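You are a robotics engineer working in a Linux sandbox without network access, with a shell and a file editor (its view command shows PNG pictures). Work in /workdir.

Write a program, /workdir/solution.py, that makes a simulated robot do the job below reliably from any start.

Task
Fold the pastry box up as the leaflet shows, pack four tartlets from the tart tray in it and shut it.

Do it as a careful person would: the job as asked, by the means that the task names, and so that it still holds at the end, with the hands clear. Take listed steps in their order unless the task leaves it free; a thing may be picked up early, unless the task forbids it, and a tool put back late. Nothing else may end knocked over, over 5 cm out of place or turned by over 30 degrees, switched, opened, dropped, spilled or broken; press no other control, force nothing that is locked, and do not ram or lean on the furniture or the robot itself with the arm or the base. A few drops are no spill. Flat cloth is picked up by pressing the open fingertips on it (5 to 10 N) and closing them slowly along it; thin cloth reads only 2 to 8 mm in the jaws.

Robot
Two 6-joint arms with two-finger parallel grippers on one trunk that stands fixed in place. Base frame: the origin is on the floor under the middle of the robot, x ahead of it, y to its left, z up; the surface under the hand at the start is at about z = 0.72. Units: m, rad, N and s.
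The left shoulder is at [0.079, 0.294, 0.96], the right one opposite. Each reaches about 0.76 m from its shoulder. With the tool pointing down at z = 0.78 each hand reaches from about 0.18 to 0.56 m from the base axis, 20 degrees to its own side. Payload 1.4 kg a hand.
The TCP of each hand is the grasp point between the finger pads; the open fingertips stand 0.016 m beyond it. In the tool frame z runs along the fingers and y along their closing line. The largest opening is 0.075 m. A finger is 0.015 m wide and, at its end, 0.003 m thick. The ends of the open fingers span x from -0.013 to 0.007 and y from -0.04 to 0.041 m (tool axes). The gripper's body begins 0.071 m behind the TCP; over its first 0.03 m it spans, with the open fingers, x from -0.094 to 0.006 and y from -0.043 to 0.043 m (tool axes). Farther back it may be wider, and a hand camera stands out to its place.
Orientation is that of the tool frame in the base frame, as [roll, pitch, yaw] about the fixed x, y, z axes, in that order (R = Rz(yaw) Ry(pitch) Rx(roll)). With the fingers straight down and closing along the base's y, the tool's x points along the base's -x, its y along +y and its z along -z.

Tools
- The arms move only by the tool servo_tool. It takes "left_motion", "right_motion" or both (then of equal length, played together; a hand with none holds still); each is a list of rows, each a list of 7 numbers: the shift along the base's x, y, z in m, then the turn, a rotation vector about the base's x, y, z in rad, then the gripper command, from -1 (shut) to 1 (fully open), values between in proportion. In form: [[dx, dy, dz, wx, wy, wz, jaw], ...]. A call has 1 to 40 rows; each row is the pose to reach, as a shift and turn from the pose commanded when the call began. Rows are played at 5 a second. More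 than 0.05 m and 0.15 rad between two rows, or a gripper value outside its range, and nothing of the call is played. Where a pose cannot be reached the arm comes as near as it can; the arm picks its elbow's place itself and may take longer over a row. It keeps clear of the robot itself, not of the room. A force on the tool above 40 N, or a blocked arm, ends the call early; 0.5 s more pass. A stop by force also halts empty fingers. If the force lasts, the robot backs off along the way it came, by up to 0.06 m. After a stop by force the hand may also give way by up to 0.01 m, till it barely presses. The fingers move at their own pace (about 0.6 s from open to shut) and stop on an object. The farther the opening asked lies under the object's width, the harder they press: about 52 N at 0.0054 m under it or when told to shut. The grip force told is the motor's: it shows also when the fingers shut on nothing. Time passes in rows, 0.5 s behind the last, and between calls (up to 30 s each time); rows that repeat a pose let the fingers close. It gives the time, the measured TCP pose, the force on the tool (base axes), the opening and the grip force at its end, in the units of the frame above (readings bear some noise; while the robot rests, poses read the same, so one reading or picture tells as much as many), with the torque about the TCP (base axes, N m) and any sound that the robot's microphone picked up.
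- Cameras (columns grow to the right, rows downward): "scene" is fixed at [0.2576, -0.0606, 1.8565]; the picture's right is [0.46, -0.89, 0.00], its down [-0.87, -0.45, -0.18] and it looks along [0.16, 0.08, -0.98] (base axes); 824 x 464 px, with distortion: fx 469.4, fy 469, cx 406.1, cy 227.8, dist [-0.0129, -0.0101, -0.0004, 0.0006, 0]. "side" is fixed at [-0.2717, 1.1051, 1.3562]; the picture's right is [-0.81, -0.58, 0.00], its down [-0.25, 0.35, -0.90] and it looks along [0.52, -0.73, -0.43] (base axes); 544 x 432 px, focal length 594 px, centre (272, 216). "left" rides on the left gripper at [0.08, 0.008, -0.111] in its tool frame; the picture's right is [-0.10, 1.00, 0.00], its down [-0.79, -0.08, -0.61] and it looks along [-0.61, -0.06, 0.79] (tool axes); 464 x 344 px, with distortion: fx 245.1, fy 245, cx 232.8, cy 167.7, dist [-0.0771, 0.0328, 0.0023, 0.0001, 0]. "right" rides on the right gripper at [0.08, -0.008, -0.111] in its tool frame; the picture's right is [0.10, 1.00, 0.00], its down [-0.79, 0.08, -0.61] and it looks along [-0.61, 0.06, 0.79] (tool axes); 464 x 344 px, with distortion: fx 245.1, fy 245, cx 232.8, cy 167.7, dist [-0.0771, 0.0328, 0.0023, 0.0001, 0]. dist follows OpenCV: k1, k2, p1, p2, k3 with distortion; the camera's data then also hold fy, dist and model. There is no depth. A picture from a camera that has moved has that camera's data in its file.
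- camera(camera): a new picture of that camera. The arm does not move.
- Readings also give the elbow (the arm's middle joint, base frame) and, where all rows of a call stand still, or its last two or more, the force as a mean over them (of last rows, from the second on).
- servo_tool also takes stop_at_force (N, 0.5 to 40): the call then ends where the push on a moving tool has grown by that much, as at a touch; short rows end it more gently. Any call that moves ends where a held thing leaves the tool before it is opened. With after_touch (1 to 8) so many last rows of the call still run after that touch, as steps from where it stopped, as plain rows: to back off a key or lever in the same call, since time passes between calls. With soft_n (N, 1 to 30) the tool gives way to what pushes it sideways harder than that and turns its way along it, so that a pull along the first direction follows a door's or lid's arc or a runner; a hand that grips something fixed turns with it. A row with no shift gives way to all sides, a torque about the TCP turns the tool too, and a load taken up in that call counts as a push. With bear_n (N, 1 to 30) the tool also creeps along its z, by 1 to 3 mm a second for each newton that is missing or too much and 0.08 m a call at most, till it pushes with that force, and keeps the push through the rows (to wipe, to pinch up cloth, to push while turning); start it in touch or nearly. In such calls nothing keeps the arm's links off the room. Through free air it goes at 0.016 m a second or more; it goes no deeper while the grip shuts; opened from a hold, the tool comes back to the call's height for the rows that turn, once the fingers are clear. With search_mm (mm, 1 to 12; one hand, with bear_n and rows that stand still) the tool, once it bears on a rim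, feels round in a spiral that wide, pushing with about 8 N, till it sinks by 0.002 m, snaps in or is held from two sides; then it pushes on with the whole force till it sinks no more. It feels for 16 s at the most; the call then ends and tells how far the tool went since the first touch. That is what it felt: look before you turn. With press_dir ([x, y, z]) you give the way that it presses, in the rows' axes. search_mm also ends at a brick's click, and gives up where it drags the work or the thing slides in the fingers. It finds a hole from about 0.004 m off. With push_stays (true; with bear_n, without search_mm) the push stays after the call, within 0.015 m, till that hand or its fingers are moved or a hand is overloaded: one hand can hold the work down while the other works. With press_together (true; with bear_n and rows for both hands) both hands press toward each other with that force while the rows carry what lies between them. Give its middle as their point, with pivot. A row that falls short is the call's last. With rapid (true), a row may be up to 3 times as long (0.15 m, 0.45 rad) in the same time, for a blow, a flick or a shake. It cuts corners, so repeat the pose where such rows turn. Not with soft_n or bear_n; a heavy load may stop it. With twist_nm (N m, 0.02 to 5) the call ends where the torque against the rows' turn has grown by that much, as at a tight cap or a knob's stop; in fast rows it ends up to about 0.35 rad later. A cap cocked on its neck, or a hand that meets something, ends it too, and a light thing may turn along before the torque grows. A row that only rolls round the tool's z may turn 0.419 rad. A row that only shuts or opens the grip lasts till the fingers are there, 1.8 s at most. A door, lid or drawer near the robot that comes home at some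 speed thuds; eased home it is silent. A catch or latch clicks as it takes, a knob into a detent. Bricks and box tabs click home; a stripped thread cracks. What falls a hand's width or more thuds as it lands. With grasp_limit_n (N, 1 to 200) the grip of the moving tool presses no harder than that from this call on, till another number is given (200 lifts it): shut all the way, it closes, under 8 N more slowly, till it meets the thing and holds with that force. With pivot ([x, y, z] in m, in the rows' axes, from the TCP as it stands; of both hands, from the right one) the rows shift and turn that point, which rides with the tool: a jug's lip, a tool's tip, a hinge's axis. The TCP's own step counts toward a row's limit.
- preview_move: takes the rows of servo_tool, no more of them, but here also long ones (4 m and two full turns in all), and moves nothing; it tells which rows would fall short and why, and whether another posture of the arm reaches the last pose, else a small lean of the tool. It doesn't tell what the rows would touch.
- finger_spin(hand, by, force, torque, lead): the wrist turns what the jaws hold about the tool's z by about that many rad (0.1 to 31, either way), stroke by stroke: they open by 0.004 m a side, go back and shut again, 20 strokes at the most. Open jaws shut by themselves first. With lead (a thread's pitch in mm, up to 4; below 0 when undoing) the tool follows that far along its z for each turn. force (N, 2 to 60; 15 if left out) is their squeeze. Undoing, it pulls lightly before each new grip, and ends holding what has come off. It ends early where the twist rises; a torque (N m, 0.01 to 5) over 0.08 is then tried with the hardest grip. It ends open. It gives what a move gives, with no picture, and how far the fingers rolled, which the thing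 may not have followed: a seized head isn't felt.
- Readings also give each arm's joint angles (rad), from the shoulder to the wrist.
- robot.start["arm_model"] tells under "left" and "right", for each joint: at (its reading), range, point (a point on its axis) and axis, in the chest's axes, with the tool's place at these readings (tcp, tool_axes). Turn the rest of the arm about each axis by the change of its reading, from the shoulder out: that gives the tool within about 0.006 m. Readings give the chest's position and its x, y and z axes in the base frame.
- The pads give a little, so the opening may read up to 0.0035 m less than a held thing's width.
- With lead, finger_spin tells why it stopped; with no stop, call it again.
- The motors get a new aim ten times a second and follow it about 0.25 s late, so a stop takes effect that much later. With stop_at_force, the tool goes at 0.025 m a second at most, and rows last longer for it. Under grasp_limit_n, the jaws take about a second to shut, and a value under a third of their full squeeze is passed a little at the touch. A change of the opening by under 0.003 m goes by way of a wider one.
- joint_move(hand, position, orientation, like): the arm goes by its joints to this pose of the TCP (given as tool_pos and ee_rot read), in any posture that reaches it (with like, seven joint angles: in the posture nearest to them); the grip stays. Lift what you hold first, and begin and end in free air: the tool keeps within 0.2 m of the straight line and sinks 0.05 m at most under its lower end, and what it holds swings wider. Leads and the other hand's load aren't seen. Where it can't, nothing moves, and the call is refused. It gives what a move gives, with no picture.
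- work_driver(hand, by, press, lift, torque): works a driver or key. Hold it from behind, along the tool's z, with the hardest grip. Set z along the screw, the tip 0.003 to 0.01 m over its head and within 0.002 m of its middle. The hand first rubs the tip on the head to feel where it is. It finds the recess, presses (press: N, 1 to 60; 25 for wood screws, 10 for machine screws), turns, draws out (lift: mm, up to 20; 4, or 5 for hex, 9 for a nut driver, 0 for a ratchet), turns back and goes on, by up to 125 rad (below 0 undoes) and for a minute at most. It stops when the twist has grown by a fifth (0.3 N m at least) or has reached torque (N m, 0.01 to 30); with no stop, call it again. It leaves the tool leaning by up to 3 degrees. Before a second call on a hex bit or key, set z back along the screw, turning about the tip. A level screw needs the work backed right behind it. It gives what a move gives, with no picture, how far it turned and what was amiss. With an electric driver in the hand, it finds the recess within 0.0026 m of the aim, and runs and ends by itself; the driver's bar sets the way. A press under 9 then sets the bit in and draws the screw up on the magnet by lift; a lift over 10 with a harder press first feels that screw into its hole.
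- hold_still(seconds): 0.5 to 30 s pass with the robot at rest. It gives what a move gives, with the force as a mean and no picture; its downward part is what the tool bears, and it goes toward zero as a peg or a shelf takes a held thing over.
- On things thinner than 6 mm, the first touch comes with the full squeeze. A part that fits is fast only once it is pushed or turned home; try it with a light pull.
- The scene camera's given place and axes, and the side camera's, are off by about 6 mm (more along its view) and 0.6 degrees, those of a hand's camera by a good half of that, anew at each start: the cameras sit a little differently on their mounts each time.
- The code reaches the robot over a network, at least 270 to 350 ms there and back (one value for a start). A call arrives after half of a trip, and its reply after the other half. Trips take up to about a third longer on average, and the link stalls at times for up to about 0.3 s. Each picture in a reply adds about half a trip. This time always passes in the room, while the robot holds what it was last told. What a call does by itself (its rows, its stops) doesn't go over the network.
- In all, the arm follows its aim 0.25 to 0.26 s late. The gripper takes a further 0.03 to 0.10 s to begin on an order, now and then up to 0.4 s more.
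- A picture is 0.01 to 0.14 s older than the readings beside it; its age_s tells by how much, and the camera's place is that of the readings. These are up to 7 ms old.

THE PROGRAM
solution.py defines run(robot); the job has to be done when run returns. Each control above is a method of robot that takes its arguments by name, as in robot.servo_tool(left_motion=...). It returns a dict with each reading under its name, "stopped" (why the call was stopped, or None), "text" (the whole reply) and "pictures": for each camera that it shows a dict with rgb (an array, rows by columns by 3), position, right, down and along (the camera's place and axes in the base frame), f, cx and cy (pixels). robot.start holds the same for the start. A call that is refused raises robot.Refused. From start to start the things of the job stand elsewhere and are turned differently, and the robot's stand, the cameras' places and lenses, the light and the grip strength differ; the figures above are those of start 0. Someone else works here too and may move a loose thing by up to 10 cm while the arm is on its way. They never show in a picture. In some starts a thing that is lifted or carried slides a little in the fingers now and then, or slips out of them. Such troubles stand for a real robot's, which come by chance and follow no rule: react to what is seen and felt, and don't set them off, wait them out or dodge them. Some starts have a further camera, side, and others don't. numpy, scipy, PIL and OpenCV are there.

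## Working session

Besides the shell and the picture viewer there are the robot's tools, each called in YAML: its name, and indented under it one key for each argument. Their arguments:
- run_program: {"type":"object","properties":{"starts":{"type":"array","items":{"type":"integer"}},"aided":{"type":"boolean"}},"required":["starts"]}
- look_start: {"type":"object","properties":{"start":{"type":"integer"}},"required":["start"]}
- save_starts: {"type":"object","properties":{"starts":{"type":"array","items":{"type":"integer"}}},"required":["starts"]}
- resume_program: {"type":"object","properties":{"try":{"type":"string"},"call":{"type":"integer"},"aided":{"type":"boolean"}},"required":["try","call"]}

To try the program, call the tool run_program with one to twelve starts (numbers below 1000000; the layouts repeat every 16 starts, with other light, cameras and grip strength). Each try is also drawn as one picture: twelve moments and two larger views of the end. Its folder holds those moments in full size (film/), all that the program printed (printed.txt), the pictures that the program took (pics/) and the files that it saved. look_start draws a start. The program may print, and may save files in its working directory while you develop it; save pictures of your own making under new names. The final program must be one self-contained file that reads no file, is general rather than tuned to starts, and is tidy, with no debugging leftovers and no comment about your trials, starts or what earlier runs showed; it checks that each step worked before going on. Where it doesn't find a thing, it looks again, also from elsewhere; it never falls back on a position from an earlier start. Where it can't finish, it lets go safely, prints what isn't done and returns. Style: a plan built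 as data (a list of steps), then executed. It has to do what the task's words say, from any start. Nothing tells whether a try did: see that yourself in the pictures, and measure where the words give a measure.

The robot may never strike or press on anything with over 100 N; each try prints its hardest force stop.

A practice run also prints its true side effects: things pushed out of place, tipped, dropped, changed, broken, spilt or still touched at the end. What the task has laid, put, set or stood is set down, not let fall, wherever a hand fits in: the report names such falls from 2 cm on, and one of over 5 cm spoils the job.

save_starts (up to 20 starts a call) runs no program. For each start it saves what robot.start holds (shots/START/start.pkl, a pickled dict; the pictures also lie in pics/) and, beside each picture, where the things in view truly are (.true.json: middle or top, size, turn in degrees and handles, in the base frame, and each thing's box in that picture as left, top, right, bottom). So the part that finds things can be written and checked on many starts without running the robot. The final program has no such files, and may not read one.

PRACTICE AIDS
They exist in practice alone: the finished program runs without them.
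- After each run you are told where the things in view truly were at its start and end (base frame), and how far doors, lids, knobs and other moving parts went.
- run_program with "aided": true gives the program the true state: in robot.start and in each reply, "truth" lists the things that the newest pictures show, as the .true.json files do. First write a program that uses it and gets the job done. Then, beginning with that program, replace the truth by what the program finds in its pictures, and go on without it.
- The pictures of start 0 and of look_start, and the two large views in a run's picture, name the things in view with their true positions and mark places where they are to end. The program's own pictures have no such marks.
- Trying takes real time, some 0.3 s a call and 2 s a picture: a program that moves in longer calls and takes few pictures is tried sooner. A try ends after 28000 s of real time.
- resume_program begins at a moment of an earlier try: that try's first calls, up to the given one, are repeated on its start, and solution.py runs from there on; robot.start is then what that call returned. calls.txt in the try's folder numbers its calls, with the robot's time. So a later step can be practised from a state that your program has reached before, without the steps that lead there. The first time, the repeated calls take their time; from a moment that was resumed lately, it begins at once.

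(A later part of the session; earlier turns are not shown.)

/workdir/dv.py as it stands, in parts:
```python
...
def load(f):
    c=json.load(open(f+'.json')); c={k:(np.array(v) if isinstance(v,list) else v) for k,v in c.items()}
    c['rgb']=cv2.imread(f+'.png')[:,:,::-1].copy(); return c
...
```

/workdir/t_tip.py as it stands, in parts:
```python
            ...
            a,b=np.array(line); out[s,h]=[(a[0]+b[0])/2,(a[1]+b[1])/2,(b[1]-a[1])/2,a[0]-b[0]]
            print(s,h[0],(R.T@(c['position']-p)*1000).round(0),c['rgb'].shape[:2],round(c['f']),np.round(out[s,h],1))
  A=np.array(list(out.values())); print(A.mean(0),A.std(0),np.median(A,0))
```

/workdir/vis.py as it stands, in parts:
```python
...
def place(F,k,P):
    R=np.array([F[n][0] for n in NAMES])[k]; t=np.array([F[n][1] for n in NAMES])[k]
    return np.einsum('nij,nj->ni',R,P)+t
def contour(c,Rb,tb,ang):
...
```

View /workdir/v/a.png

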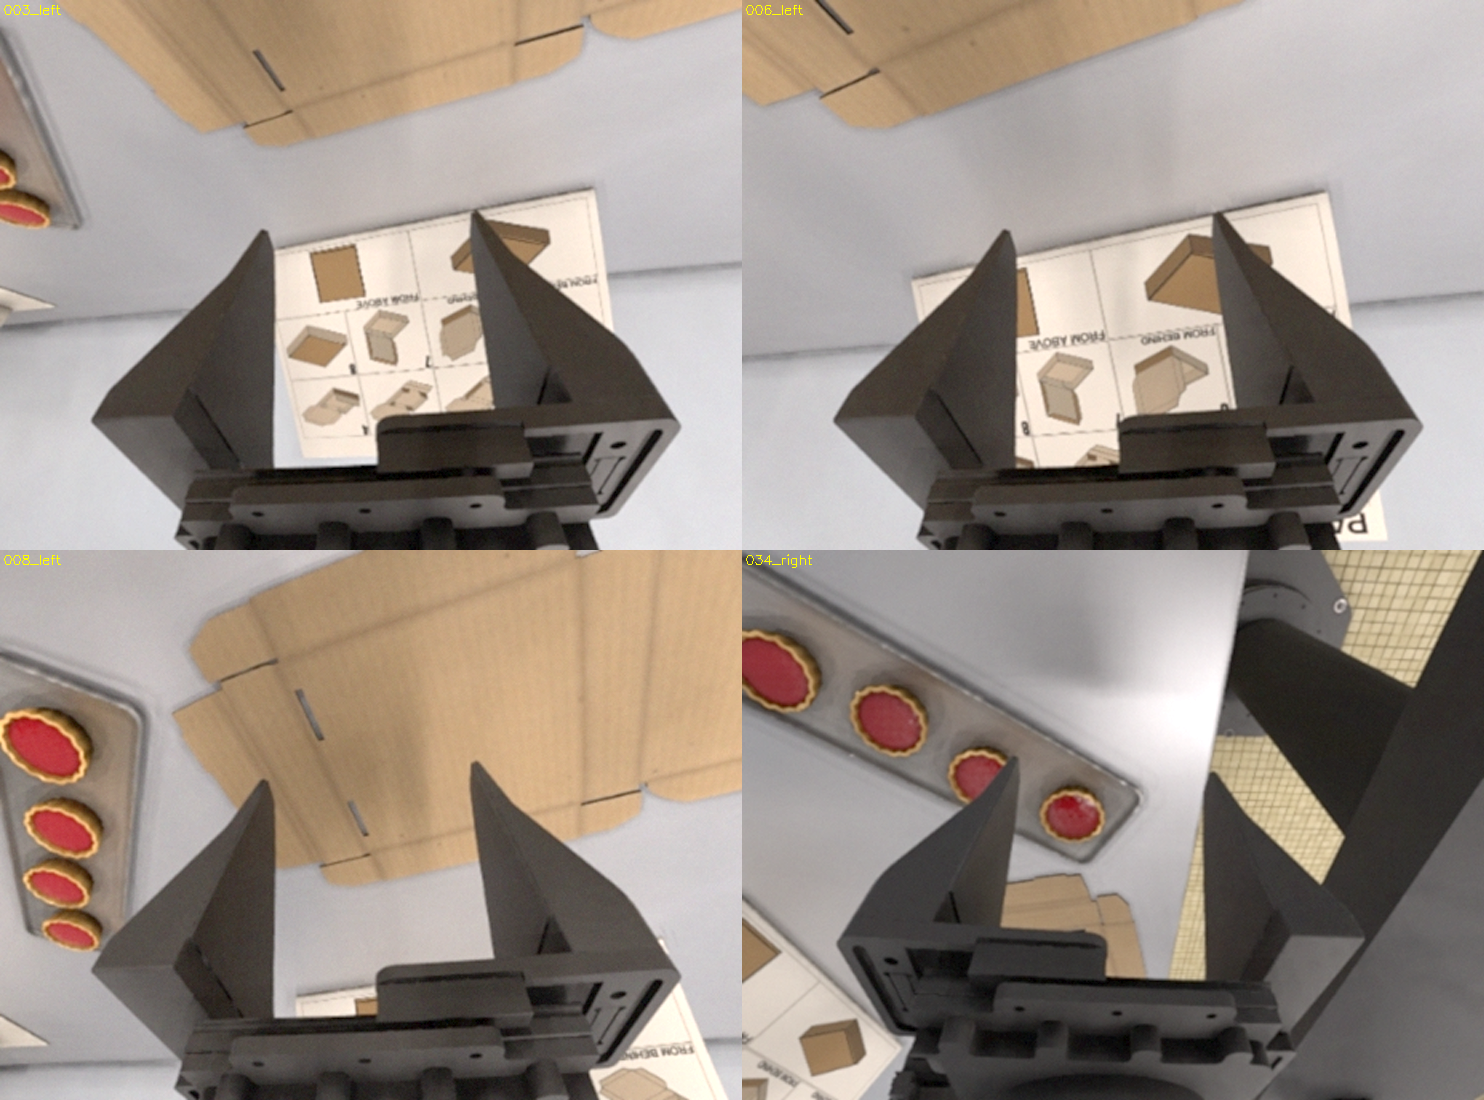

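```bash
cd /workdir; cat > core.py <<'EOF'
import cv2
import numpy as np
from scipy.spatial.transform import Rotation

# Lengths are in mm and angles in degrees, except in the joint model and in the robot's calls.
TABLE = 720.0
CARD = 3.0
HANDS = ("left", "right")


class Failed(Exception):
    """A step could not be done."""


# ------------------------------------------------------------------ poses (4 x 4 matrices)

def shift(x=0.0, y=0.0, z=0.0):
    T = np.eye(4)
    T[:3, 3] = x, y, z
    return T


def turn(x=0.0, y=0.0, z=0.0):
    """The turn by a rotation vector."""
    T = np.eye(4)
    T[:3, :3] = cv2.Rodrigues(np.radians([x, y, z]).astype(float))[0]
    return T


def inverse(T):
    return np.linalg.inv(T)


def apply(T, points):
    return np.asarray(points, float) @ T[:3, :3].T + T[:3, 3]


def turn_between(A, B):
    """The rotation vector that takes A's axes to B's."""
    return np.degrees(Rotation.from_matrix(B[:3, :3] @ A[:3, :3].T).as_rotvec())


def between(A, B, part):
    T = turn(*part * turn_between(A, B)) @ A
    T[:3, 3] = A[:3, 3] + part * (B[:3, 3] - A[:3, 3])
    return T


def unit(v):
    return v / (np.linalg.norm(v, axis=-1, keepdims=True) + 1e-12)


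def sin(a):
    return np.sin(np.radians(a))


def cos(a):
    return np.cos(np.radians(a))


# ------------------------------------------------------------------ the arms

JOINT_LOW = np.degrees([-2.583, -1.536, 0.035, -1.536, 0.035, -2.059])
JOINT_HIGH = np.degrees([3.019, 2.059, 3.054, 1.536, 3.107, 2.059])
FLANGE = np.array([44.0, 0.0, 166.3])
UPPER_ARM, FOREARM, WRIST = 264.0, 252.2, 74.0


def shoulder(hand):
    return np.array([60.0, 300.0 if hand == "left" else -300.0, 960.0])


def joints(hand, T):
    """The joint angles for a tool pose, and how far the arm is stretched."""
    w = apply(T, -FLANGE) - shoulder(hand)
    azimuth = np.degrees(np.arctan2(w[1], w[0]))
    Q = turn(z=-azimuth) @ T
    out = np.degrees(np.arctan2(Q[0, 2], -Q[2, 2]))
    side = np.degrees(np.arcsin(np.clip(Q[1, 2], -1, 1)))
    r, v = np.hypot(w[0], w[1]) - 20 - WRIST * sin(out), w[2] + WRIST * cos(out)
    stretch = np.hypot(r, v)
    bend = np.degrees(np.arccos(np.clip(
        (stretch ** 2 - UPPER_ARM ** 2 - FOREARM ** 2) / (2 * UPPER_ARM * FOREARM), -1, 1)))
    lift = np.degrees(np.arctan2(r, v) - np.arctan2(FOREARM * sin(bend), UPPER_ARM + FOREARM * cos(bend)))
    elbow = bend + 13.76
    M = (turn(y=-out) @ turn(x=side) @ turn(y=180)).T[:3, :3] @ Q[:3, :3]
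    roll = np.degrees(np.arctan2(M[1, 0], M[0, 0]))
    return np.array([azimuth, lift, elbow, 180 - lift - elbow - out, 90 + side, roll]), stretch


def links(hand, q):
    """The frames of the upper arm, forearm, wrist, hand and tool."""
    upper = shift(*shoulder(hand)) @ turn(z=q[0]) @ shift(20) @ turn(y=q[1])
    fore = upper @ shift(z=UPPER_ARM) @ turn(y=q[2] - 90)
    wrist = fore @ shift(245, 0, 60) @ turn(y=q[3] - 90)
    palm = wrist @ shift(z=-WRIST) @ turn(x=q[4] - 90)
    return upper, fore, wrist, palm, palm @ turn(y=180) @ turn(z=q[5]) @ shift(*FLANGE)


def margin(hand, T):
    """How far a pose lies within the arm's range: below 0 it is out of reach."""
    q, stretch = joints(hand, T)
    return min((q - JOINT_LOW).min() - 2, (JOINT_HIGH - q).min() - 2, (508 - stretch) / 2)


def loads(hand, q):
    """The weight's torque on the shoulder, elbow and two wrist joints, each near 1 at its largest."""
    upper, fore, wrist, palm, tool = links(hand, q)
    mass = apply(tool, [-40, 0, -110])

    def lever(frame, axis, point):
        return np.cross(point - frame[:3, 3], [0, 0, -1]) @ frame[:3, axis]
    return np.array([(0.5 * lever(upper, 1, fore[:3, 3]) + 0.5 * lever(upper, 1, mass)) / 300,
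                     (0.5 * lever(fore, 1, wrist[:3, 3]) + 0.5 * lever(fore, 1, mass)) / 250,
                     lever(wrist, 1, mass) / 100, lever(palm, 0, mass) / 50])


# ------------------------------------------------------------------ the blank
# Box frame: the origin is under the middle of the bottom, y points to the lid and z up.

def mirrored(outline):
    return [(-x, y) for x, y in outline][::-1]


def symmetric(half):
    return half + mirrored(half)


SIDE = [(81.5, -83), (118.5, -83), (118.5, 83), (81.5, 83)]
FRONT_EAR = [(84.5, -83), (84.5, -130), (106, -130), (117.5, -110), (117.5, -83)]
BACK_EAR = [(84.5, 83), (117.5, 83), (117.5, 107), (106, 127), (84.5, 127)]
WING = [(76.5, 128), (88, 135), (105, 160), (105, 268), (76.5, 279)]
PANELS = {  # name: parent, a point of the crease, its axis, outline
    "base": (None, None, None, symmetric([(81.5, -86.5), (81.5, 86.5)])),
    "RS": ("base", (81.5, 0), (0, -1), SIDE),
    "LS": ("base", (-81.5, 0), (0, 1), mirrored(SIDE)),
    "RFE": ("RS", (0, -83), (-1, 0), FRONT_EAR),
    "LFE": ("LS", (0, -83), (-1, 0), mirrored(FRONT_EAR)),
    "RBE": ("RS", (0, 83), (1, 0), BACK_EAR),
    "LBE": ("LS", (0, 83), (1, 0), mirrored(BACK_EAR)),
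    "FW": ("base", (0, -86.5), (-1, 0), symmetric([(82, -123.5), (82, -86.5)])),
    "WT": ("FW", (0, -123.5), (-1, 0), symmetric([(78, -130.5), (78, -123.5)])),
    "IW": ("WT", (0, -130.5), (-1, 0), symmetric([(77, -166), (78, -130.5)])),
    "BW": ("base", (0, 86.5), (1, 0), symmetric([(81, 86.5), (81, 123.5)])),
    "LID": ("BW", (0, 123.5), (1, 0), symmetric([(76.5, 123.5), (76.5, 286)])),
    "RW": ("LID", (76.5, 0), (0, -1), WING),
    "LW": ("LID", (-76.5, 0), (0, 1), mirrored(WING)),
    "TUCK": ("LID", (0, 286), (1, 0), symmetric([(72, 286), (60, 315)])),
}
NAMES = list(PANELS)
CREASES = NAMES[1:]
OUTLINES = [np.array(PANELS[name][3], float) for name in NAMES]


def panel_frames(angles):
    """For each panel, the pose that takes its points from the flat blank to the folded one."""
    frames = [np.eye(4)]
    for name, angle in zip(CREASES, angles):
        parent, point, axis, _ = PANELS[name]
        frames.append(frames[NAMES.index(parent)] @ shift(*point, CARD / 2) @ turn(*angle * np.array(axis))
                      @ shift(-point[0], -point[1], -CARD / 2))
    return np.array(frames)


def on_panels(frames, panel, points):
    return np.einsum("nij,nj->ni", frames[panel, :3, :3], points) + frames[panel, :3, 3]


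def rim_samples():
    rows = []
    for k, outline in enumerate(OUTLINES):
        for a, b in zip(outline, np.roll(outline, -1, 0)):
            count = max(1, int(np.linalg.norm(b - a) / 4))
            rows += [[k, *(a + (b - a) * (i + 0.5) / count), 0, *unit(b - a), 0] for i in range(count)]
    rows = np.array(rows)
    return rows[:, 0].astype(int), rows[:, 1:4], rows[:, 4:7]


RIM_PANEL, RIM_POINT, RIM_ALONG = rim_samples()
RIM_OUT = np.cross(RIM_ALONG, [0, 0, 1])
FACE_POINT = 0.7 * RIM_POINT + 0.3 * np.array([[*o.mean(0), 0] for o in OUTLINES])[RIM_PANEL]


def first_hit(frames, eye, rays):
    """The distance at which each ray meets the card, and the panel that it meets (-1: none)."""
    nearest, which = np.full(len(rays), np.inf), np.full(len(rays), -1)
    for k, outline in enumerate(OUTLINES):
        e, v = apply(inverse(frames[k]), eye), rays @ frames[k, :3, :3]
        sides = np.roll(outline, -1, 0) - outline
        for z in (0, CARD):
            s = (z - e[2]) / np.where(abs(v[:, 2]) < 1e-9, 1e-9, v[:, 2])
            q = (e[:2] + s[:, None] * v[:, :2])[:, None] - outline
            hit = (q[..., 1] * sides[:, 0] >= q[..., 0] * sides[:, 1]).all(1) & (s > 0) & (s < nearest)
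            nearest[hit], which[hit] = s[hit], k
    return nearest, which


# ------------------------------------------------------------------ pictures

class View:
    """A picture with its camera's data, and the tool's read pose if a hand carries the camera."""

    def __init__(self, camera, picture, tool=None):
        self.camera, self.tool, self.rgb = camera, tool, picture["rgb"]
        self.size = np.array(self.rgb.shape[1::-1])
        self.focal = np.array([picture["f"], picture.get("fy", picture["f"])])
        self.centre = np.array([picture["cx"], picture["cy"]])
        self.dist = np.array(picture.get("dist", np.zeros(5)), float)
        self.pose = shift(*1000 * np.array(picture["position"]))
        u, _, vt = np.linalg.svd(np.array([picture["right"], picture["down"], picture["along"]]).T)
        self.pose[:3, :3] = u @ vt
        self.smooth = cv2.GaussianBlur(self.rgb.astype(np.float32), (0, 0), 0.7)
        log = np.log(self.smooth + 4)
        self.red, self.yellow = log[..., 0] - log[..., 1], log[..., 1] - log[..., 2]

    def pixels(self, points):
        """Where points, given in the camera's axes, show in the picture."""
        x, y = np.moveaxis(points[..., :2] / np.maximum(points[..., 2:], 1), -1, 0)
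        k1, k2, p1, p2, k3 = self.dist
        r = np.minimum(x * x + y * y, 2.0)
        g = 1 + k1 * r + k2 * r ** 2 + k3 * r ** 3
        return np.stack([x * g + 2 * p1 * x * y + p2 * (r + 2 * x * x),
                         y * g + 2 * p2 * x * y + p1 * (r + 2 * y * y)], -1) * self.focal + self.centre

    def shows(self, points, border=4):
        uv = self.pixels(points)
        return (uv > border).all(-1) & (uv < self.size - 1 - border).all(-1) & (points[..., 2] > 20)


def sample(image, uv):
    uv = uv.astype(np.float32)
    return cv2.remap(image, uv[..., 0], uv[..., 1], cv2.INTER_LINEAR, borderValue=0)


def card_map(view, frames):
    """+1 on card, -1 on the background, 0 where a dark hand hides it; frames are in the camera's axes."""
    points = on_panels(frames, RIM_PANEL, FACE_POINT)
    u, v = view.pixels(points[view.shows(points)]).round().astype(int).T
    red, warm, green = view.red, view.red + view.yellow, view.smooth[..., 1]
    seed = (warm[v, u] > 0.25) & (red[v, u] > 0.04) & (green[v, u] > 20)
    if seed.sum() < 10:
        return np.zeros_like(red)
    red0, warm0, green0 = (np.median(m[v[seed], u[seed]]) for m in (red, warm, green))
    card = np.clip(np.minimum.reduce([(red - red0 + 0.09) / 0.05, (warm - warm0 + 0.24) / 0.12,
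                                      (red0 + 0.25 - red) / 0.07]), -1, 1)
    dark = np.clip((0.72 * green0 - green) / (0.12 * green0), 0, 1)
    return np.where(card < 0, card * (1 - dark), card).astype(np.float32)


def silhouette(view, frames):
    """The card's outline against the background: panels, points on them, pixels and outward normals."""
    eye = np.array([inverse(F)[:3, 3] for F in frames])[RIM_PANEL]
    points = RIM_POINT.copy()
    points[:, 2] = np.where((((eye - points) * RIM_OUT).sum(1) > 0) == (eye[:, 2] > CARD / 2), 0, CARD)
    X = on_panels(frames, RIM_PANEL, points)
    along, out = (on_panels(frames, RIM_PANEL, points + d) - X for d in (RIM_ALONG, RIM_OUT))
    side = unit(np.cross(X, along))
    side *= np.sign((side * out).sum(1))[:, None]
    uv = view.pixels(X)
    normal = unit(view.pixels(X + 0.1 * along) - uv)[:, ::-1] * [1, -1]
    normal *= np.sign(((view.pixels(X + 0.1 * side) - uv) * normal).sum(1))[:, None]
    keep = np.flatnonzero(view.shows(X))
    for gap in (1.5, 4):
        keep = keep[first_hit(frames, np.zeros(3), unit(X[keep]) + side[keep] * gap / view.focal[0])[1] < 0]
    return RIM_PANEL[keep], points[keep], uv[keep], normal[keep]


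def find_edges(card, uv, normal, reach):
    """The step from card to background along each normal: its pixel, whether found, whether in view."""
    steps = np.arange(-reach - 4, reach + 4.1, 0.5)
    profile = sample(card, uv[:, None] + steps[:, None] * normal[:, None])
    total = np.c_[np.zeros(len(uv)), np.cumsum(profile, 1)]
    j = np.arange(8, len(steps) - 8)
    inner, outer = (total[:, j] - total[:, j - 8]) / 8, (total[:, j + 9] - total[:, j + 1]) / 8
    best = np.arange(len(uv)), (inner - outer - 0.3 * (steps[j] / reach) ** 2).argmax(1)
    return (uv + steps[j][best[1]][:, None] * normal, (inner[best] > 0.3) & (outer[best] < -0.3),
            abs(profile).mean(1) > 0.6)


def find_fingertip(view, uv, half=16, zoom=4):
    """The pixel of a dark fingertip near uv, or None if it doesn't stand out."""
    u, v = np.round(uv).astype(int)
    grey = cv2.GaussianBlur(view.rgb[v - half:v + half, u - half:u + half].astype(np.float32).mean(2), (0, 0), 0.5)
    grey = cv2.resize(grey, None, fx=zoom, fy=zoom, interpolation=cv2.INTER_CUBIC)
    dark, light = np.percentile(grey[-6 * zoom:], 10), np.percentile(grey[:half * zoom], 40)
    if light < 1.6 * dark or np.percentile(grey[:4 * zoom], 3) < (dark + light) / 2:
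        return None
    labels = cv2.connectedComponents((grey < (dark + light) / 2).astype(np.uint8))[1]
    y, x = np.nonzero(labels == np.bincount(labels[-1], minlength=2)[1:].argmax() + 1)
    top = y < y.min() + 2.5 * zoom
    return (np.array([x[top].mean(), y[top].mean()]) + 0.5) / zoom - 0.5 + [u - half, v - half]


# ------------------------------------------------------------------ what is known

class Belief:
    """A Kalman filter over the errors of arms and cameras, the box's pose and its creases' angles."""

    PARTS = {  # name: mean, standard deviation
        **{hand + " joints": ([0] * 6, [1.8] * 6) for hand in HANDS},
        **{hand + " sag": ([0.9, 1.5, 0.5, 0.3], [0.8, 0.8, 0.6, 0.5]) for hand in HANDS},
        **{hand: ([0] * 6, [2.5] * 3 + [0.35] * 3) for hand in HANDS},
        "scene": ([0] * 6, [6, 6, 9] + [0.6] * 3),
        "play": ([0] * 6, [0.15, 0.1, 0.1, 0.2, 0.3, 0.3]),
        "box": ([0] * 3, [8, 8, 3]),
        **{name: ([0], [0.2]) for name in CREASES},
    }

    def __init__(self):
        ends = np.cumsum([len(mean) for mean, _ in self.PARTS.values()])
        self.at = {name: np.arange(end - len(part[0]), end) for (name, part), end in zip(self.PARTS.items(), ends)}
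        self.x = np.concatenate([mean for mean, _ in self.PARTS.values()]).astype(float)
        self.cov = np.diag(np.concatenate([spread for _, spread in self.PARTS.values()]) ** 2)

    def __getitem__(self, name):
        return self.x[self.at[name]].squeeze()[()]

    def spread(self, name):
        return np.sqrt(np.diag(self.cov)[self.at[name]]).squeeze()[()]

    def expect(self, name, value, spread):
        """Replace what is known of a part."""
        i = self.at[name]
        self.x[i], self.cov[i], self.cov[:, i] = value, 0, 0
        self.cov[i, i] = np.square(spread)

    def loosen(self, name, spread):
        self.cov[self.at[name], self.at[name]] += np.square(spread)

    def box(self):
        x, y, yaw = self["box"]
        return shift(x, y, TABLE) @ turn(z=yaw)

    def panels(self):
        return self.box() @ panel_frames(self.x[-len(CREASES):])

    def true(self, hand, read):
        """Where a tool truly is that reads this pose."""
        q = joints(hand, read)[0]
        error = self[hand + " joints"] + self["play"] + np.r_[0, self[hand + " sag"] * loads(hand, q), 0]
        return links(hand, q + error)[-1] @ inverse(links(hand, q)[-1]) @ read

    def read(self, hand, true):
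        """What a tool reads that truly is at this pose."""
        read = true
        for _ in range(4):
            read = read @ inverse(self.true(hand, read)) @ true
        return read

    def mount(self, view):
        """The camera's pose on its tool or, for a fixed one, in the room."""
        error = self[view.camera]
        pose = view.pose if view.tool is None else inverse(view.tool) @ view.pose
        return pose @ shift(*error[:3]) @ turn(*error[3:])

    def eye(self, view):
        return self.mount(view) if view.tool is None else self.true(view.camera, view.tool) @ self.mount(view)

    def correct(self, prior, names, residuals, noise, scale):
        """One step of an iterated, robust update from the prior state; returns the covariance after it."""
        index = np.concatenate([self.at[name] for name in names])
        e, slopes = residuals(), []
        for i in index:
            self.x[i] += 0.01
            slopes.append((residuals() - e) / 0.01)
            self.x[i] -= 0.01
        J = np.array(slopes).T
        weighted = J.T / (1 + (e / scale) ** 2) ** 2 / noise ** 2
        gain = self.cov[:, index] @ np.linalg.inv(np.eye(len(index)) + weighted @ J @ self.cov[np.ix_(index, index)])
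        self.x = prior - gain @ weighted @ (e - J @ (self.x - prior)[index])
        return self.cov - gain @ weighted @ J @ self.cov[index]

    def see_fingers(self, view, opening):
        """Learn from the fingertips in a hand's picture how its camera sits."""
        tips = np.array([[5, side * (opening / 2 + 2.4), 16] for side in (-1, 1)])

        def pixels():
            return view.pixels(apply(inverse(self.mount(view)), tips))
        found = [find_fingertip(view, uv) for uv in pixels()]
        if any(uv is None for uv in found):
            return False
        prior = self.x.copy()
        for _ in range(2):
            cov = self.correct(prior, [view.camera], lambda: (pixels() - found).ravel(), 1.2, 15)
        self.cov = cov
        return True

    def see_box(self, view, reaches=(30, 20, 12, 8, 5, 3)):
        """Fit the card's outline to a picture. Returns the share of it that fits; a poor fit is dropped."""
        prior, names = self.x.copy(), [view.camera, "box"] + CREASES
        if view.tool is not None:
            names += [view.camera + " joints", view.camera + " sag", "play"]

        def frames():
            return inverse(self.eye(view)) @ self.panels()
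        card, share = card_map(view, frames()), 0.0
        for reach in reaches:
            panel, points, uv, normal = silhouette(view, frames())
            if len(uv) < 15:
                break
            edge, found, in_view = find_edges(card, uv, normal, reach)
            if found.sum() < 15:
                break

            def residuals():
                return ((view.pixels(on_panels(frames(), panel, points)) - edge) * normal).sum(1)[found]
            for _ in range(2):
                cov = self.correct(prior, names, residuals, max(2.0, 0.4 * reach), max(1.2, 0.3 * reach))
        else:
            share = (abs(residuals()) < 1.5).sum() / max((in_view | found).sum(), 25)
        self.debug = dict(play=self["play"].copy(), n=len(uv), found=int(found.sum()) if len(uv) >= 15 else 0, eye=self.eye(view))
        if share < 0.5:
            self.x = prior
        else:
            self.cov = cov
            self.expect("play", *self.PARTS["play"])
        return share
EOF
cat > t_ekf.py <<'EOF'
import pickle,time
from core import *
np.set_printoptions(precision=1,suppress=True,linewidth=200)
for run in('006_start7','006_start11'):
    B=Belief(); first=True; seen=set()
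    for h,(p,R),q,c,cb,Rb in pickle.load(open(f'runs/{run}/cal.pkl','rb')):
        if first: B.expect('box',[cb[0]*1e3,cb[1]*1e3,np.degrees(np.arctan2(Rb[1,0],Rb[0,0]))],[8,8,3]); first=False; b0=B['box'].copy()
        T=np.eye(4); T[:3,:3]=R; T[:3,3]=p*1e3
        v=View(h,c,T); t=time.time()
        if h not in seen and B.see_fingers(v,75.1): seen.add(h); print('fingers',B[h])
        tip=lambda:apply(inverse(B.box())@B.true(h,T),[0,0,16])
        a=tip(); s=B.see_box(v); b=tip()
        e=apply(inverse(B.box())@B.debug['eye']@inverse(B.mount(v)),[0,0,16])
        print(h[0],joints(h,T)[0],'%.2f'%s,B.debug['found'],'tip',e,'innov',e-a,'resid',e-b,'box',B['box']-b0,'%.1fs'%(time.time()-t))
    for h in HANDS: print(B[h+' joints'],B[h+' sag'],B[h],B.spread(h+' joints'),B.spread(h+' sag'))
EOF
python3 t_ekf.py; grep -ho '"foot_top_z": \[[0-9.]*, 0.723\]' shots/*/pics/*scene*.true.json | sort | uniq -c
```

```text
l [-47.4  49.1  55.9  74.9  89.8  -2.5] 0.95 165 tip [ -2.3   6.5 148.4] innov [8.9 1.7 9.4] resid [ 0.1 -0.   0. ] box [ 2.8 -4.7 -1.1] 0.6s
l [-47.4  53.5  68.3  58.   89.9  -2.5] 0.89 139 tip [-2.7  6.2 59.7] innov [-0.5 -0.2 -0.3] resid [ 0.1  0.1 -0.1] box [ 3.7 -5.2 -1.2] 0.5s
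l [-59.   62.4  42.3  75.   90.   45.6] 0.98 123 tip [  4.3 -71.   98. ] innov [ 0.9  0.4 -0.5] resid [ 0.1  0.3 -0.2] box [ 3.4 -4.7 -1.4] 0.5s
l [-51.8  42.2  81.2  41.5  70.4  50.1] 1.00 115 tip [ -1.1 -69.7  93.4] innov [-2.7 -0.6 -0.5] resid [-0.8 -0.5 -0.3] box [ 2.1 -3.9 -0.8] 0.5s
l [-56.7  58.   67.9  38.6 102.9  50. ] 1.00 73 tip [ 70.7 -48.4  40.1] innov [ 0.9 -0.8  1.2] resid [0.7 0.1 0.3] box [ 1.8 -4.  -0.4] 0.7s
l [-38.   42.   75.9  62.1  90.3 -22.8] 0.95 151 tip [ -0.6  65.1 116. ] innov [ 0.3 -0.3  0.1] resid [0.  0.1 0.1] box [ 1.6 -3.7 -0.4] 0.5s
l [-34.9  34.9  87.9  57.7  90.3 -79.6] 0.97 177 tip [ -3.8  60.6 116.7] innov [-2.5 -0.9 -0.2] resid [-0.9 -0.1  0.2] box [ 1.7 -2.9 -0.7] 0.5s
l [-14.3  30.1  95.7  55.   90.3 -59.4] 0.97 138 tip [ -3.4 203.1 117.1] innov [ 2.  -0.9  0.3] resid [ 0.4 -0.5  0.2] box [ 1.1 -2.7 -0.4] 0.5s
l [-19.3  33.8  89.   56.8  90.1  -4.7] 1.00 143 tip [ -1.4 204.2 119.4] innov [ 2.4 -1.   0.4] resid [ 1.1 -0.6  0.4] box [ 0.7 -2.7 -0.1] 0.5s
l [-26.1  27.  100.1  53.1  90.   78.6] 0.98 189 tip [ -3.3 207.5 117. ] innov [-0.8 -1.5 -1.1] resid [-0.6 -1.2 -0.9] box [ 0.1 -2.1 -0. ] 0.5s
l [-33.5  35.1 105.1  10.8  99.  -16.1] 1.00 108 tip [ 77.7 105.1  62.2] innov [ 0.9 -0.3  0.8] resid [ 0.5 -0.1  0.4] box [ 0. -2.  0.] 0.5s
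l [-47.2  48.7  56.4  74.3  90.2  -2.4] 0.99 167 tip [ -0.    5.8 149. ] innov [0.6 0.4 0.2] resid [0.5 0.4 0.1] box [-0. -2.  0.] 0.5s
r [41.3 40.8 70.4 68.4 90.2 26.5] 0.96 228 tip [  3.    4.1 147.3] innov [9.9 9.2 8. ] resid [ 0.1 -0.1  0. ] box [-4.6 -6.1 -0.8] 0.6s
r [36.8 37.7 98.6 44.  90.  21.9] 0.93 126 tip [  1.  -59.6  54.7] innov [-0.4 -2.3 -1. ] resid [-0.1 -0.4 -0.2] box [-4.6 -6.  -0.8] 0.5s
r [ 40.8  29.5 101.5  48.8  90.1 -33.9] 0.96 185 tip [  5.9 -78.1  96.4] innov [-2.6 -0.3 -0.3] resid [-0.5  0.2 -0.1] box [-3.7 -5.3 -0.6] 0.5s
r [ 40.9  24.7 110.   24.7 103.6 -31.8] 0.99 181 tip [ 1.8 -1.2 94.1] innov [0.1 0.9 1.2] resid [-0.1  0.5  0.3] box [-2.7 -4.5 -0.5] 0.5s
r [ 41.7  38.4 105.2  25.1  73.6 -34.9] 0.93 82 tip [ 71.4 -60.5  41.9] innov [ 0.6 -0.9  0. ] resid [ 0.2 -0.5 -0.1] box [-2.3 -4.1 -0.4] 0.5s
r [ 29.   61.3  61.4  71.4 103.6 -47.6] 0.95 139 tip [ 73.6 -57.8  37.4] innov [0.6 2.1 0.6] resid [0.1 1.1 0.2] box [-2.7 -4.6 -0.4] 0.6s
r [34.  29.2 96.9 53.6 90.2 48.7] 0.90 136 tip [  0.6 -58.5 115.3] innov [ 0.6 -1.   0.2] resid [ 0.8 -0.4  0.2] box [-2.4 -4.3 -0.4] 0.5s
r [ 32.6  22.7 106.5  51.3  89.8  97.4] 0.92 118 tip [ -2.6 -57.5 116.1] innov [ 0.2 -0.3  0.2] resid [ 0.3 -0.2  0.2] box [-2.2 -4.2 -0.4] 0.5s
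r [41.2 40.3 71.  68.  90.1 26.5] 0.96 232 tip [  2.1   0.  147.6] innov [ 0.8 -0.1  0.1] resid [ 0.7 -0.1  0.1] box [-2.2 -4.3 -0.4] 0.5s
[ 0.2 -1.6 -0.2 -1.4 -0.5 -1.8] [1.1 1.6 0.4 0.2] [ 1.4 -2.6 -0.8 -0.4  0.4  0.2] [0.3 0.8 0.9 0.4 0.2 0.4] [0.4 0.7 0.4 0.4]
[ 0.5 -0.4 -0.5 -0.3 -1.5 -2.5] [0.5 1.  0.7 0.1] [-1.1  2.9  1.9 -0.1 -0.1 -0.1] [0.3 0.7 0.8 0.4 0.2 0.4] [0.5 0.6 0.4 0.4]
l [-37.9  28.8  89.6  61.9  90.2 -19.1] 0.95 171 tip [ -3.6  11.6 150. ] innov [5.4 0.5 8. ] resid [-0.  0.  0.] box [-2.6  0.4 -0.2] 0.5s
l [-38.   36.6  98.8  44.5  90.1 -19.2] 0.87 142 tip [-1.5  8.6 62.5] innov [ 1.1  0.3 -0. ] resid [ 0.2  0.3 -0.1] box [-3.4  0.6 -0.2] 0.5s
l [-49.6  46.1  72.4  61.2  89.9  28.9] 0.98 123 tip [  8.5 -66.7 101.2] innov [4.4 2.2 1. ] resid [0.4 0.9 0.1] box [-5.9  1.2 -0.3] 0.5s
l [-43.9  27.3 105.9  26.2  76.   32.4] 1.00 121 tip [  4.3 -66.   92.3] innov [-1.   0.3 -1. ] resid [-0.4  0.3 -0.4] box [-7.4  1.8  0.2] 0.5s
l [-47.6  47.   89.2  32.7 106.7  33. ] 0.96 70 tip [ 76.  -46.5  37.8] innov [ 0.7 -0.2  0.6] resid [0.4 0.1 0.1] box [-7.6  1.8  0.3] 0.5s
l [-28.4  20.9 108.9  50.3  90.3 -39.1] 0.93 155 tip [  1.3  66.7 119.2] innov [ 0.6 -0.5 -0.1] resid [-0.1 -0.2 -0. ] box [-8.3  2.   0.6] 0.5s
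l [-25.5  13.3 119.2  47.7  90.1 -96.1] 0.93 129 tip [ -0.6  65.3 117.6] innov [-2.2  0.3 -0.7] resid [-0.8  0.4 -0.2] box [-8.3  2.5  0.3] 0.5s
l [  1.3   2.2 132.   46.   90.5 -69.5] 0.89 110 tip [ -1.7 196.8 118.6] innov [ 0.1 -1.2  0.1] resid [-0.1 -0.6  0.1] box [-9.   2.9  0.4] 0.5s
l [ -4.6   7.1 126.4  46.3  90.  -15.7] 0.99 149 tip [ -2.9 202.5 120.7] innov [ 0.9 -0.9  0.2] resid [ 0.3 -0.7  0.1] box [-9.2  2.8  0.5] 0.5s
l [-16.8   2.9 131.4  46.2  90.   62. ] 0.82 154 tip [ -2.8 206.5 118.3] innov [-1.2 -0.8 -0.4] resid [-0.6 -0.6 -0.3] box [-9.7  3.2  0.4] 0.5s
l [-24.2  17.7 133.7   3.8 106.7 -31.6] 0.99 108 tip [ 76.9 108.1  53.7] innov [ 0.1 -0.5 -0.1] resid [-0.1 -0.3 -0.1] box [-9.7  3.2  0.5] 0.5s
l [-38.1  28.2  90.8  60.7  90.1 -19.4] 0.98 170 tip [ -0.1  10.9 149.4] innov [ 0.8 -0.   0.3] resid [ 0.7 -0.   0.2] box [-9.8  3.2  0.4] 0.5s
r [53.1 63.9 29.5 88.4 89.9 12.1] 0.07 31 tip [  0.8  -0.5 152.5] innov [ 2.  12.2 18.6] resid [ 2.  12.2 18.6] box [-9.8  3.2  0.4] 0.5s
r [47.4 51.4 72.8 56.  89.9  6.5] 0.91 150 tip [ -8.9 -58.6  49.2] innov [-5.9 15.  -0.4] resid [ 0.   0.2 -0. ] box [-4.4  8.8  1.8] 0.6s
r [ 50.1  42.   81.1  57.2  90.  -50.5] 0.93 153 tip [ -7.6 -73.7  89.9] innov [-0.   9.6  3.6] resid [1.6 1.9 1.6] box [-0.7 12.8  2.7] 0.5s
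r [ 50.3  37.4  89.3  37.4 109.  -48. ] 0.82 136 tip [-11.5   6.4  94. ] innov [-0.3  1.8  4. ] resid [-0.   1.8  1.6] box [ 0.9 14.9  3.1] 0.6s
r [ 51.7  48.1  86.6  29.7  77.1 -51. ] 0.98 50 tip [ 61.4 -53.1  40.2] innov [2.4 2.5 3.9] resid [1.5 0.7 1.3] box [-0.5 13.4  2.7] 0.6s
r [45.1 45.6 69.8 64.8 89.7 33.9] 0.88 137 tip [ -3.3 -47.8 113.1] innov [7.  0.9 0.8] resid [3.4 1.4 1.4] box [-1.2 12.7  2.5] 0.6s
r [42.7 38.6 81.9 60.1 89.9 81.5] 0.94 130 tip [ -1.7 -49.9 114.5] innov [ 3.2 -1.4  0.2] resid [ 2.  -0.6  0.2] box [-1.  13.1  2.5] 0.5s
r [52.9 61.  33.6 85.  90.  12.2] 0.85 193 tip [ -3.   11.2 143.5] innov [2.8 2.  1.3] resid [1.7 0.9 0.8] box [-1.6 12.1  2.5] 0.5s
[ 3.1 -0.7 -0.2  1.7 -0.4 -0.3] [0.6 1.3 0.7 0.3] [-1.3 -1.9 -1.4 -0.2 -0.   0. ] [0.4 0.6 0.8 0.4 0.2 0.4] [0.4 0.6 0.4 0.4]
[ 2.2 -0.9 -0.4 -3.3 -0.5  3.2] [ 1.4  0.6 -0.1  0.1] [-1.3  0.3  2.8 -0.1  0.   0.3] [0.3 0.8 1.  0.5 0.3 0.5] [0.5 0.7 0.5 0.4]
     16 "foot_top_z": [0.72, 0.723]
```

```bash
cd /workdir; python3 - <<'EOF'
s=open('core.py').read()
s=s.replace('''def find_fingertip(''','''def coarse_shift(view, card, frames, reach=80):
    """The shift in the picture that best lays the model over the card map."""
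    step = 4
    u, v = np.meshgrid(*(np.arange(-reach, n + reach, step) for n in view.size))
    rays = np.c_[(np.c_[u.ravel(), v.ravel()] - view.centre) / view.focal, np.ones(u.size)]
    inside = (first_hit(frames, np.zeros(3), rays)[1] >= 0).reshape(u.shape).astype(np.float32)
    model = 2 * inside - cv2.dilate(inside, np.ones((15, 15)))
    score = cv2.matchTemplate(model, np.ascontiguousarray(card[::step, ::step]), cv2.TM_CCORR)
    return reach - step * np.array(cv2.minMaxLoc(score)[3])


def find_fingertip(''')
s=s.replace("def see_box(self, view, reaches=(30, 20, 12, 8, 5, 3)):","def see_box(self, view, wide=False):")
s=s.replace('''        for reach in reaches:
''','''        if wide:
            panel, points, uv, _ = silhouette(view, frames())
            aim = uv + coarse_shift(view, card, frames())
            for _ in range(2 if len(uv) else 0):
                self.correct(prior, names, lambda: (view.pixels(on_panels(frames(), panel, points)) - aim).ravel(), 30, 99)
        for reach in (30, 20, 20, 12, 8, 5, 3) if wide else (20, 12, 8, 5, 3):
''')
s=s.replace('''            self.expect("play", *self.PARTS["play"])
''','''            self.expect("play", *self.PARTS["play"])
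            if view.tool is not None:
                self.loosen(view.camera + " joints", 0.06)
''')
s+='''

# ------------------------------------------------------------------ driving the robot

def finger(side, opening, x=0.0):
    """The end of a finger's inner face in the tool frame; side is the sign of its y."""
    return np.array([x, side * opening / 2, 16.0])


def tool(at, heading, roll=0.0, pitch=0.0, point=finger(0, 0)):
    """The tool pose that puts one of its points at a place.

    The camera's side faces the heading; the top leans by roll to the tool's +y and by pitch to the camera's side.
    """
    return shift(*at) @ turn(z=heading) @ turn(x=roll) @ turn(y=pitch) @ turn(x=180) @ shift(*-point)


class Cell:
    """The robot and what is known of the room. Poses are true ones, in the box frame."""

    def __init__(self, robot):
        self.robot, self.reply, self.belief = robot, robot.start, Belief()
        self.aim = {hand: self.reading(hand) for hand in HANDS}
        self.trim = {hand: np.zeros(6) for hand in HANDS}
        self.goal = {hand: None for hand in HANDS}
        self.jaw = {hand: min(75.0, self.opening(hand)) for hand in HANDS}

    def reading(self, hand):
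        T = shift(*1000 * np.array(self.reply[hand + "_tool_pos"]))
        T[:3, :3] = Rotation.from_euler("xyz", self.reply[hand + "_ee_rot"]).as_matrix()
        return T

    def opening(self, hand):
        return 1000 * self.reply[hand + "_gripper_width"]

    def force(self, hand):
        return np.array(self.reply[hand + "_contact_force"]) @ self.belief.box()[:3, :3]

    def pose(self, hand):
        return inverse(self.belief.box()) @ self.belief.true(hand, self.reading(hand))

    def command(self, hand, pose):
        read = self.belief.read(hand, self.belief.box() @ pose)
        T = turn(*self.trim[hand][3:]) @ read
        T[:3, 3] = read[:3, 3] + self.trim[hand][:3]
        return T

    def move(self, speed=150, **paths):
        """Play the hands' paths together, leg by leg. A leg ends at a pose, or at a pose and an opening."""
        options = {key: paths.pop(key) for key in list(paths) if key not in HANDS}
        rows = {hand: [] for hand in paths}
        last = {hand: (self.aim[hand], self.jaw[hand]) for hand in paths}
        for leg in range(max(map(len, paths.values()))):
            ends = {}
            for hand, path in paths.items():
                end = path[min(leg, len(path) - 1)]
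                self.goal[hand], jaw = end if isinstance(end, tuple) else (end, last[hand][1])
                ends[hand] = self.command(hand, self.goal[hand]), jaw
            count = 1 + int(max(max(np.linalg.norm((ends[h][0] - last[h][0])[:3, 3]) * 5 / speed,
                                    np.linalg.norm(turn_between(last[h][0], ends[h][0])) / min(8, 2 + speed / 12))
                                for h in paths))
            for hand, ((A, a), (B, b)) in ((h, (last[h], ends[h])) for h in paths):
                rows[hand] += [(between(A, B, k / count), a + (b - a) * k / count) for k in range(1, count + 1)]
            last = ends
        for first in range(0, len(rows[hand]), 40):
            if not self.play({hand: rows[hand][first:first + 40] for hand in rows}, options):
                return False
        return True

    def play(self, rows, options):
        motions = {hand + "_motion": [[*map(float, (T - self.aim[hand])[:3, 3] / 1000),
                                       *map(float, np.radians(turn_between(self.aim[hand], T))),
                                       float(np.clip(jaw / 37.5 - 1, -1, 1))] for T, jaw in rows[hand]]
                   for hand in rows}
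        self.reply = self.robot.servo_tool(**motions, **options)
        done = not self.reply["stopped"] and "out of reach" not in self.reply["text"]
        for hand in rows:
            self.aim[hand], self.jaw[hand] = rows[hand][-1]
            if not done:
                self.aim[hand], self.trim[hand] = self.reading(hand), np.zeros(6)
        return done

    def lag(self, hand):
        """How far the tool falls short of its goal: shift and turn in the room's axes."""
        want, has = self.belief.read(hand, self.belief.box() @ self.goal[hand]), self.reading(hand)
        return np.r_[(want - has)[:3, 3], turn_between(has, want)]

    def settle(self, *hands, within=1.2):
        """Trim the commands of hands in free air till they are at their goals."""
        for _ in range(3):
            off = [h for h in hands if np.linalg.norm(self.lag(h)[:3]) > within or np.linalg.norm(self.lag(h)[3:]) > 1.5]
            if not off:
                return
            for hand in off:
                self.trim[hand] = np.clip(self.trim[hand] + self.lag(hand), -12, 12)
            self.move(**{hand: [self.goal[hand]] for hand in off})

    def view(self, camera):
        self.reply = {**self.reply, **self.robot.camera(camera=camera)}
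        return View(camera, self.reply["pictures"][camera], self.reading(camera) if camera in HANDS else None)
'''
open('core.py','w').write(s)
EOF
sed -i 's/s=B.see_box(v)/s=B.see_box(v,wide=h not in sw); sw.add(h)/; s/seen=set()/seen=set(); sw=set()/' t_ekf.py; python3 t_ekf.py | tail -11
cat > dev.py <<'EOF'
import pickle,os,glob
from core import *
np.set_printoptions(precision=1,suppress=True,linewidth=220)
SH={'left side':'LS','right side':'RS','left front ear':'LFE','right front ear':'RFE','left back ear':'LBE','right back ear':'RBE','front wall':'FW','wall top':'WT','inner wall':'IW','back wall':'BW','lid':'LID','left lid wing':'LW','right lid wing':'RW','lid flap':'TUCK'}
f1=lambda v:' '.join('%.1f'%x for x in v)
f0=lambda v:' '.join('%.0f'%x for x in v)
def truth(c):
    ang={}; box=None
    for t in c.reply.get('truth') or []:
        if t['name']=='pastry box': box=t
        elif 'now' in t and 'pastry' in t['name']: k=t['name'][11:]; ang[SH.get(k,k)]=t['now']
    return box,ang
def say(c,tag,*hands,pt=None):
    box,ang=truth(c); s=tag
    for h in hands:
        p=finger(0,0) if pt is None else pt
        s+=f" | {h[0]} {f1(apply(c.pose(h),p))} F {f0(c.force(h))} w{c.opening(h):.1f}"
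        if c.reply[h+'_grip_force']>1.5: s+=f" g{c.reply[h+'_grip_force']:.0f}"
    if box: s+=f" | box {f0(apply(inverse(c.belief.box()),1000*np.array(box['centre'])))} y{(box['yaw']-c.belief['box'][2]+180)%360-180:.0f} t{box['tilt']:.0f}"
    s+=' '+' '.join(f'{k}{v:.0f}' for k,v in ang.items() if abs(v)>0.9)
    snd=[l for l in c.reply['text'].split('\n') if not l.startswith(('left_','right_','time_s','chest','left joints','right joints','Pictures','pictures'))]
    print(s,c.reply['stopped'] or '',' '.join(snd)[:160])
def from_truth(c,box=True,spread=(8,8,3)):
    b,ang=truth(c)
    if box and b: c.belief.expect('box',[b['centre'][0]*1e3,b['centre'][1]*1e3,b['yaw']],spread)
    for k,v in ang.items(): c.belief.expect(k,v,0.3 if abs(v)<1 else 1)
def draw(c,view,name,sc=2):
    im=view.rgb[:,:,::-1]; im=(255*np.clip(im/np.percentile(im,99.5),0,1)**0.75).astype(np.uint8); im=cv2.resize(im,None,fx=sc,fy=sc,interpolation=cv2.INTER_CUBIC)
    F=inverse(c.belief.eye(view))@c.belief.panels()
    for p in view.pixels(on_panels(F,RIM_PANEL,RIM_POINT+[0,0,1.5])):
        if abs(p).max()<2000: cv2.circle(im,tuple(((p+.5)*sc-.5).round().astype(int)),1,(255,0,0),-1)
    cv2.imwrite(name+'.png',im)
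def look(c,h,wide=False,quiet=False):
    v=c.view(h); a=apply(c.pose(h),finger(0,0)) if h in HANDS else np.zeros(3)
    s=c.belief.see_box(v,wide)
    if not quiet: print('  look',h,'%.2f'%s,c.belief.debug['found'],'innov',f1(apply(c.pose(h),finger(0,0))-a) if h in HANDS else '','box',c.belief['box'])
    return v
def save(c,key): pickle.dump((c.belief.x,c.belief.cov,c.trim,c.aim,c.jaw,c.goal),open(f'{key}.pkl','wb'))
def load(c,key,aim=True):
    f=sorted(glob.glob(f'/workdir/runs/*/{key}.pkl'))[-1]; d=pickle.load(open(f,'rb')); c.belief.x,c.belief.cov=d[:2]
    if aim: c.trim,c.aim,c.jaw,c.goal=d[2:]
def natural(c,h,p):
    d=apply(inverse(c.belief.box()),shoulder(h))-p
    return np.degrees(np.arctan2(d[1],d[0]))
def reachable(c,h,p,heading,need=4):
    "least outward lean"
    a=natural(c,h,np.array(p,float))
    for lean in range(0,50,5):
        T=shift(*p)@turn(-lean*sin(a),lean*cos(a),0)@tool([0,0,0],heading)
        if margin(h,c.belief.box()@T)>need: break
    return T
def park(c,h):
    return inverse(c.belief.box())@tool([300,400 if h=='left' else -330,900],180)
def calibrate(c):
    from_truth(c)
    c.move(right=[(park(c,'right'),75)])
    for h,views in (('left',[([0,0,150],180),([0,60,110],110),([0,-60,90],215),([-30,-40,50],150)]),('right',[([0,0,150],215),([0,-60,90],265),([0,-70,90],160),([20,-70,50],215)])):
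        got=False
        for i,(p,head) in enumerate(views):
            T=reachable(c,h,p,head)
            c.move(**{h:[(T,75)]},speed=200); v=c.view(h)
            if not got: got=c.belief.see_fingers(v,c.opening(h))
            a=apply(c.pose(h),finger(0,0)); s=c.belief.see_box(v,wide=i<2)
            print('cal',h[0],'%.2f'%s,c.belief.debug['found'],'innov',f1(apply(c.pose(h),finger(0,0))-a),got,'lag',c.lag(h))
        c.move(**{h:[park(c,h)]},speed=200)
EOF
cat > solution.py <<'EOF'
import sys; sys.path.insert(0,'/workdir')
from dev import *
def run(robot):
    c=Cell(robot); print(sorted(robot.start))
    calibrate(c); save(c,'cal9'); say(c,'cal')
    print(sorted(robot.camera(camera='side')))
    c.view('side')
    # table touches
    for h,p,head,roll in (('left',[-127,0],90,0),('left',[-127,40],90,-20),('right',[0,-60],215,0),('left',[0,200],180,0)):
        c.move(**{h:[(tool([*p,40],head,roll),0),tool([*p,12],head,roll)]}); c.settle(h); say(c,'above',h)
        for z in (0,-4,-10): c.move(**{h:[tool([*p,z],head,roll)]},speed=30); say(c,f'z{z}',h)
        c.move(**{h:[tool([*p,60],head,roll),park(c,h)]})
EOF
```

```text
l [-38.1  28.2  90.8  60.7  90.1 -19.4] 0.99 169 tip [ -0.1  10.8 149.5] innov [1.  0.1 0.6] resid [0.6 0.2 0.2] box [-9.6  3.2  0.4] 0.4s
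r [53.1 63.9 29.5 88.4 89.9 12.1] 0.87 192 tip [  6.6  16.1 148.6] innov [ 7.9 28.7 14.7] resid [0.1 0.3 0. ] box [-5.6  7.3  1.5] 0.7s
r [47.4 51.4 72.8 56.  89.9  6.5] 0.00 9 tip [ 13.6 -42.8  63.6] innov [ 0. -0. -0.] resid [ 0. -0. -0.] box [-5.6  7.3  1.5] 0.0s
r [ 50.1  42.   81.1  57.2  90.  -50.5] 0.23 50 tip [  2.8 -68.2  99.4] innov [-10.6  -1.1  -1.7] resid [-10.6  -1.1  -1.7] box [-5.6  7.3  1.5] 0.5s
r [ 50.3  37.4  89.3  37.4 109.  -48. ] 0.13 26 tip [ -0.6  11.4 105.7] innov [-11.1  -1.6  -1.3] resid [-11.1  -1.6  -1.3] box [-5.6  7.3  1.5] 0.4s
r [ 51.7  48.1  86.6  29.7  77.1 -51. ] 0.00 5 tip [ 80.8 -44.3  52.5] innov [-1.8  0.3 -0.3] resid [-1.8  0.3 -0.3] box [-5.6  7.3  1.5] 0.1s
r [45.1 45.6 69.8 64.8 89.7 33.9] 0.11 32 tip [ 14.  -46.3 121.1] innov [ 0.5 -4.9 -0.5] resid [ 0.5 -4.9 -0.5] box [-5.6  7.3  1.5] 0.4s
r [42.7 38.6 81.9 60.1 89.9 81.5] 0.21 35 tip [ 16.4 -46.6 124.3] innov [ 0.7 -5.3 -0.6] resid [ 0.7 -5.3 -0.6] box [-5.6  7.3  1.5] 0.4s
r [52.9 61.  33.6 85.  90.  12.2] 0.00 7 tip [  9.9  18.9 154. ] innov [-0.9  0.8 -0.1] resid [-0.9  0.8 -0.1] box [-5.6  7.3  1.5] 0.3s
[ 2.1 -0.7 -0.2  1.7 -0.5 -0.4] [0.5 1.3 0.7 0.3] [-1.2 -1.8 -1.4 -0.2 -0.   0. ] [0.6 0.6 0.8 0.4 0.3 0.5] [0.4 0.6 0.4 0.4]
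[ 1.4 -0.8 -2.4 -4.   0.3  3.4] [0.7 1.  0.5 0.3] [ 1.  -0.6  0.5 -0.1 -0.   0.1] [0.5 1.1 1.5 0.9 0.6 0.7] [0.7 0.8 0.6 0.5]
```

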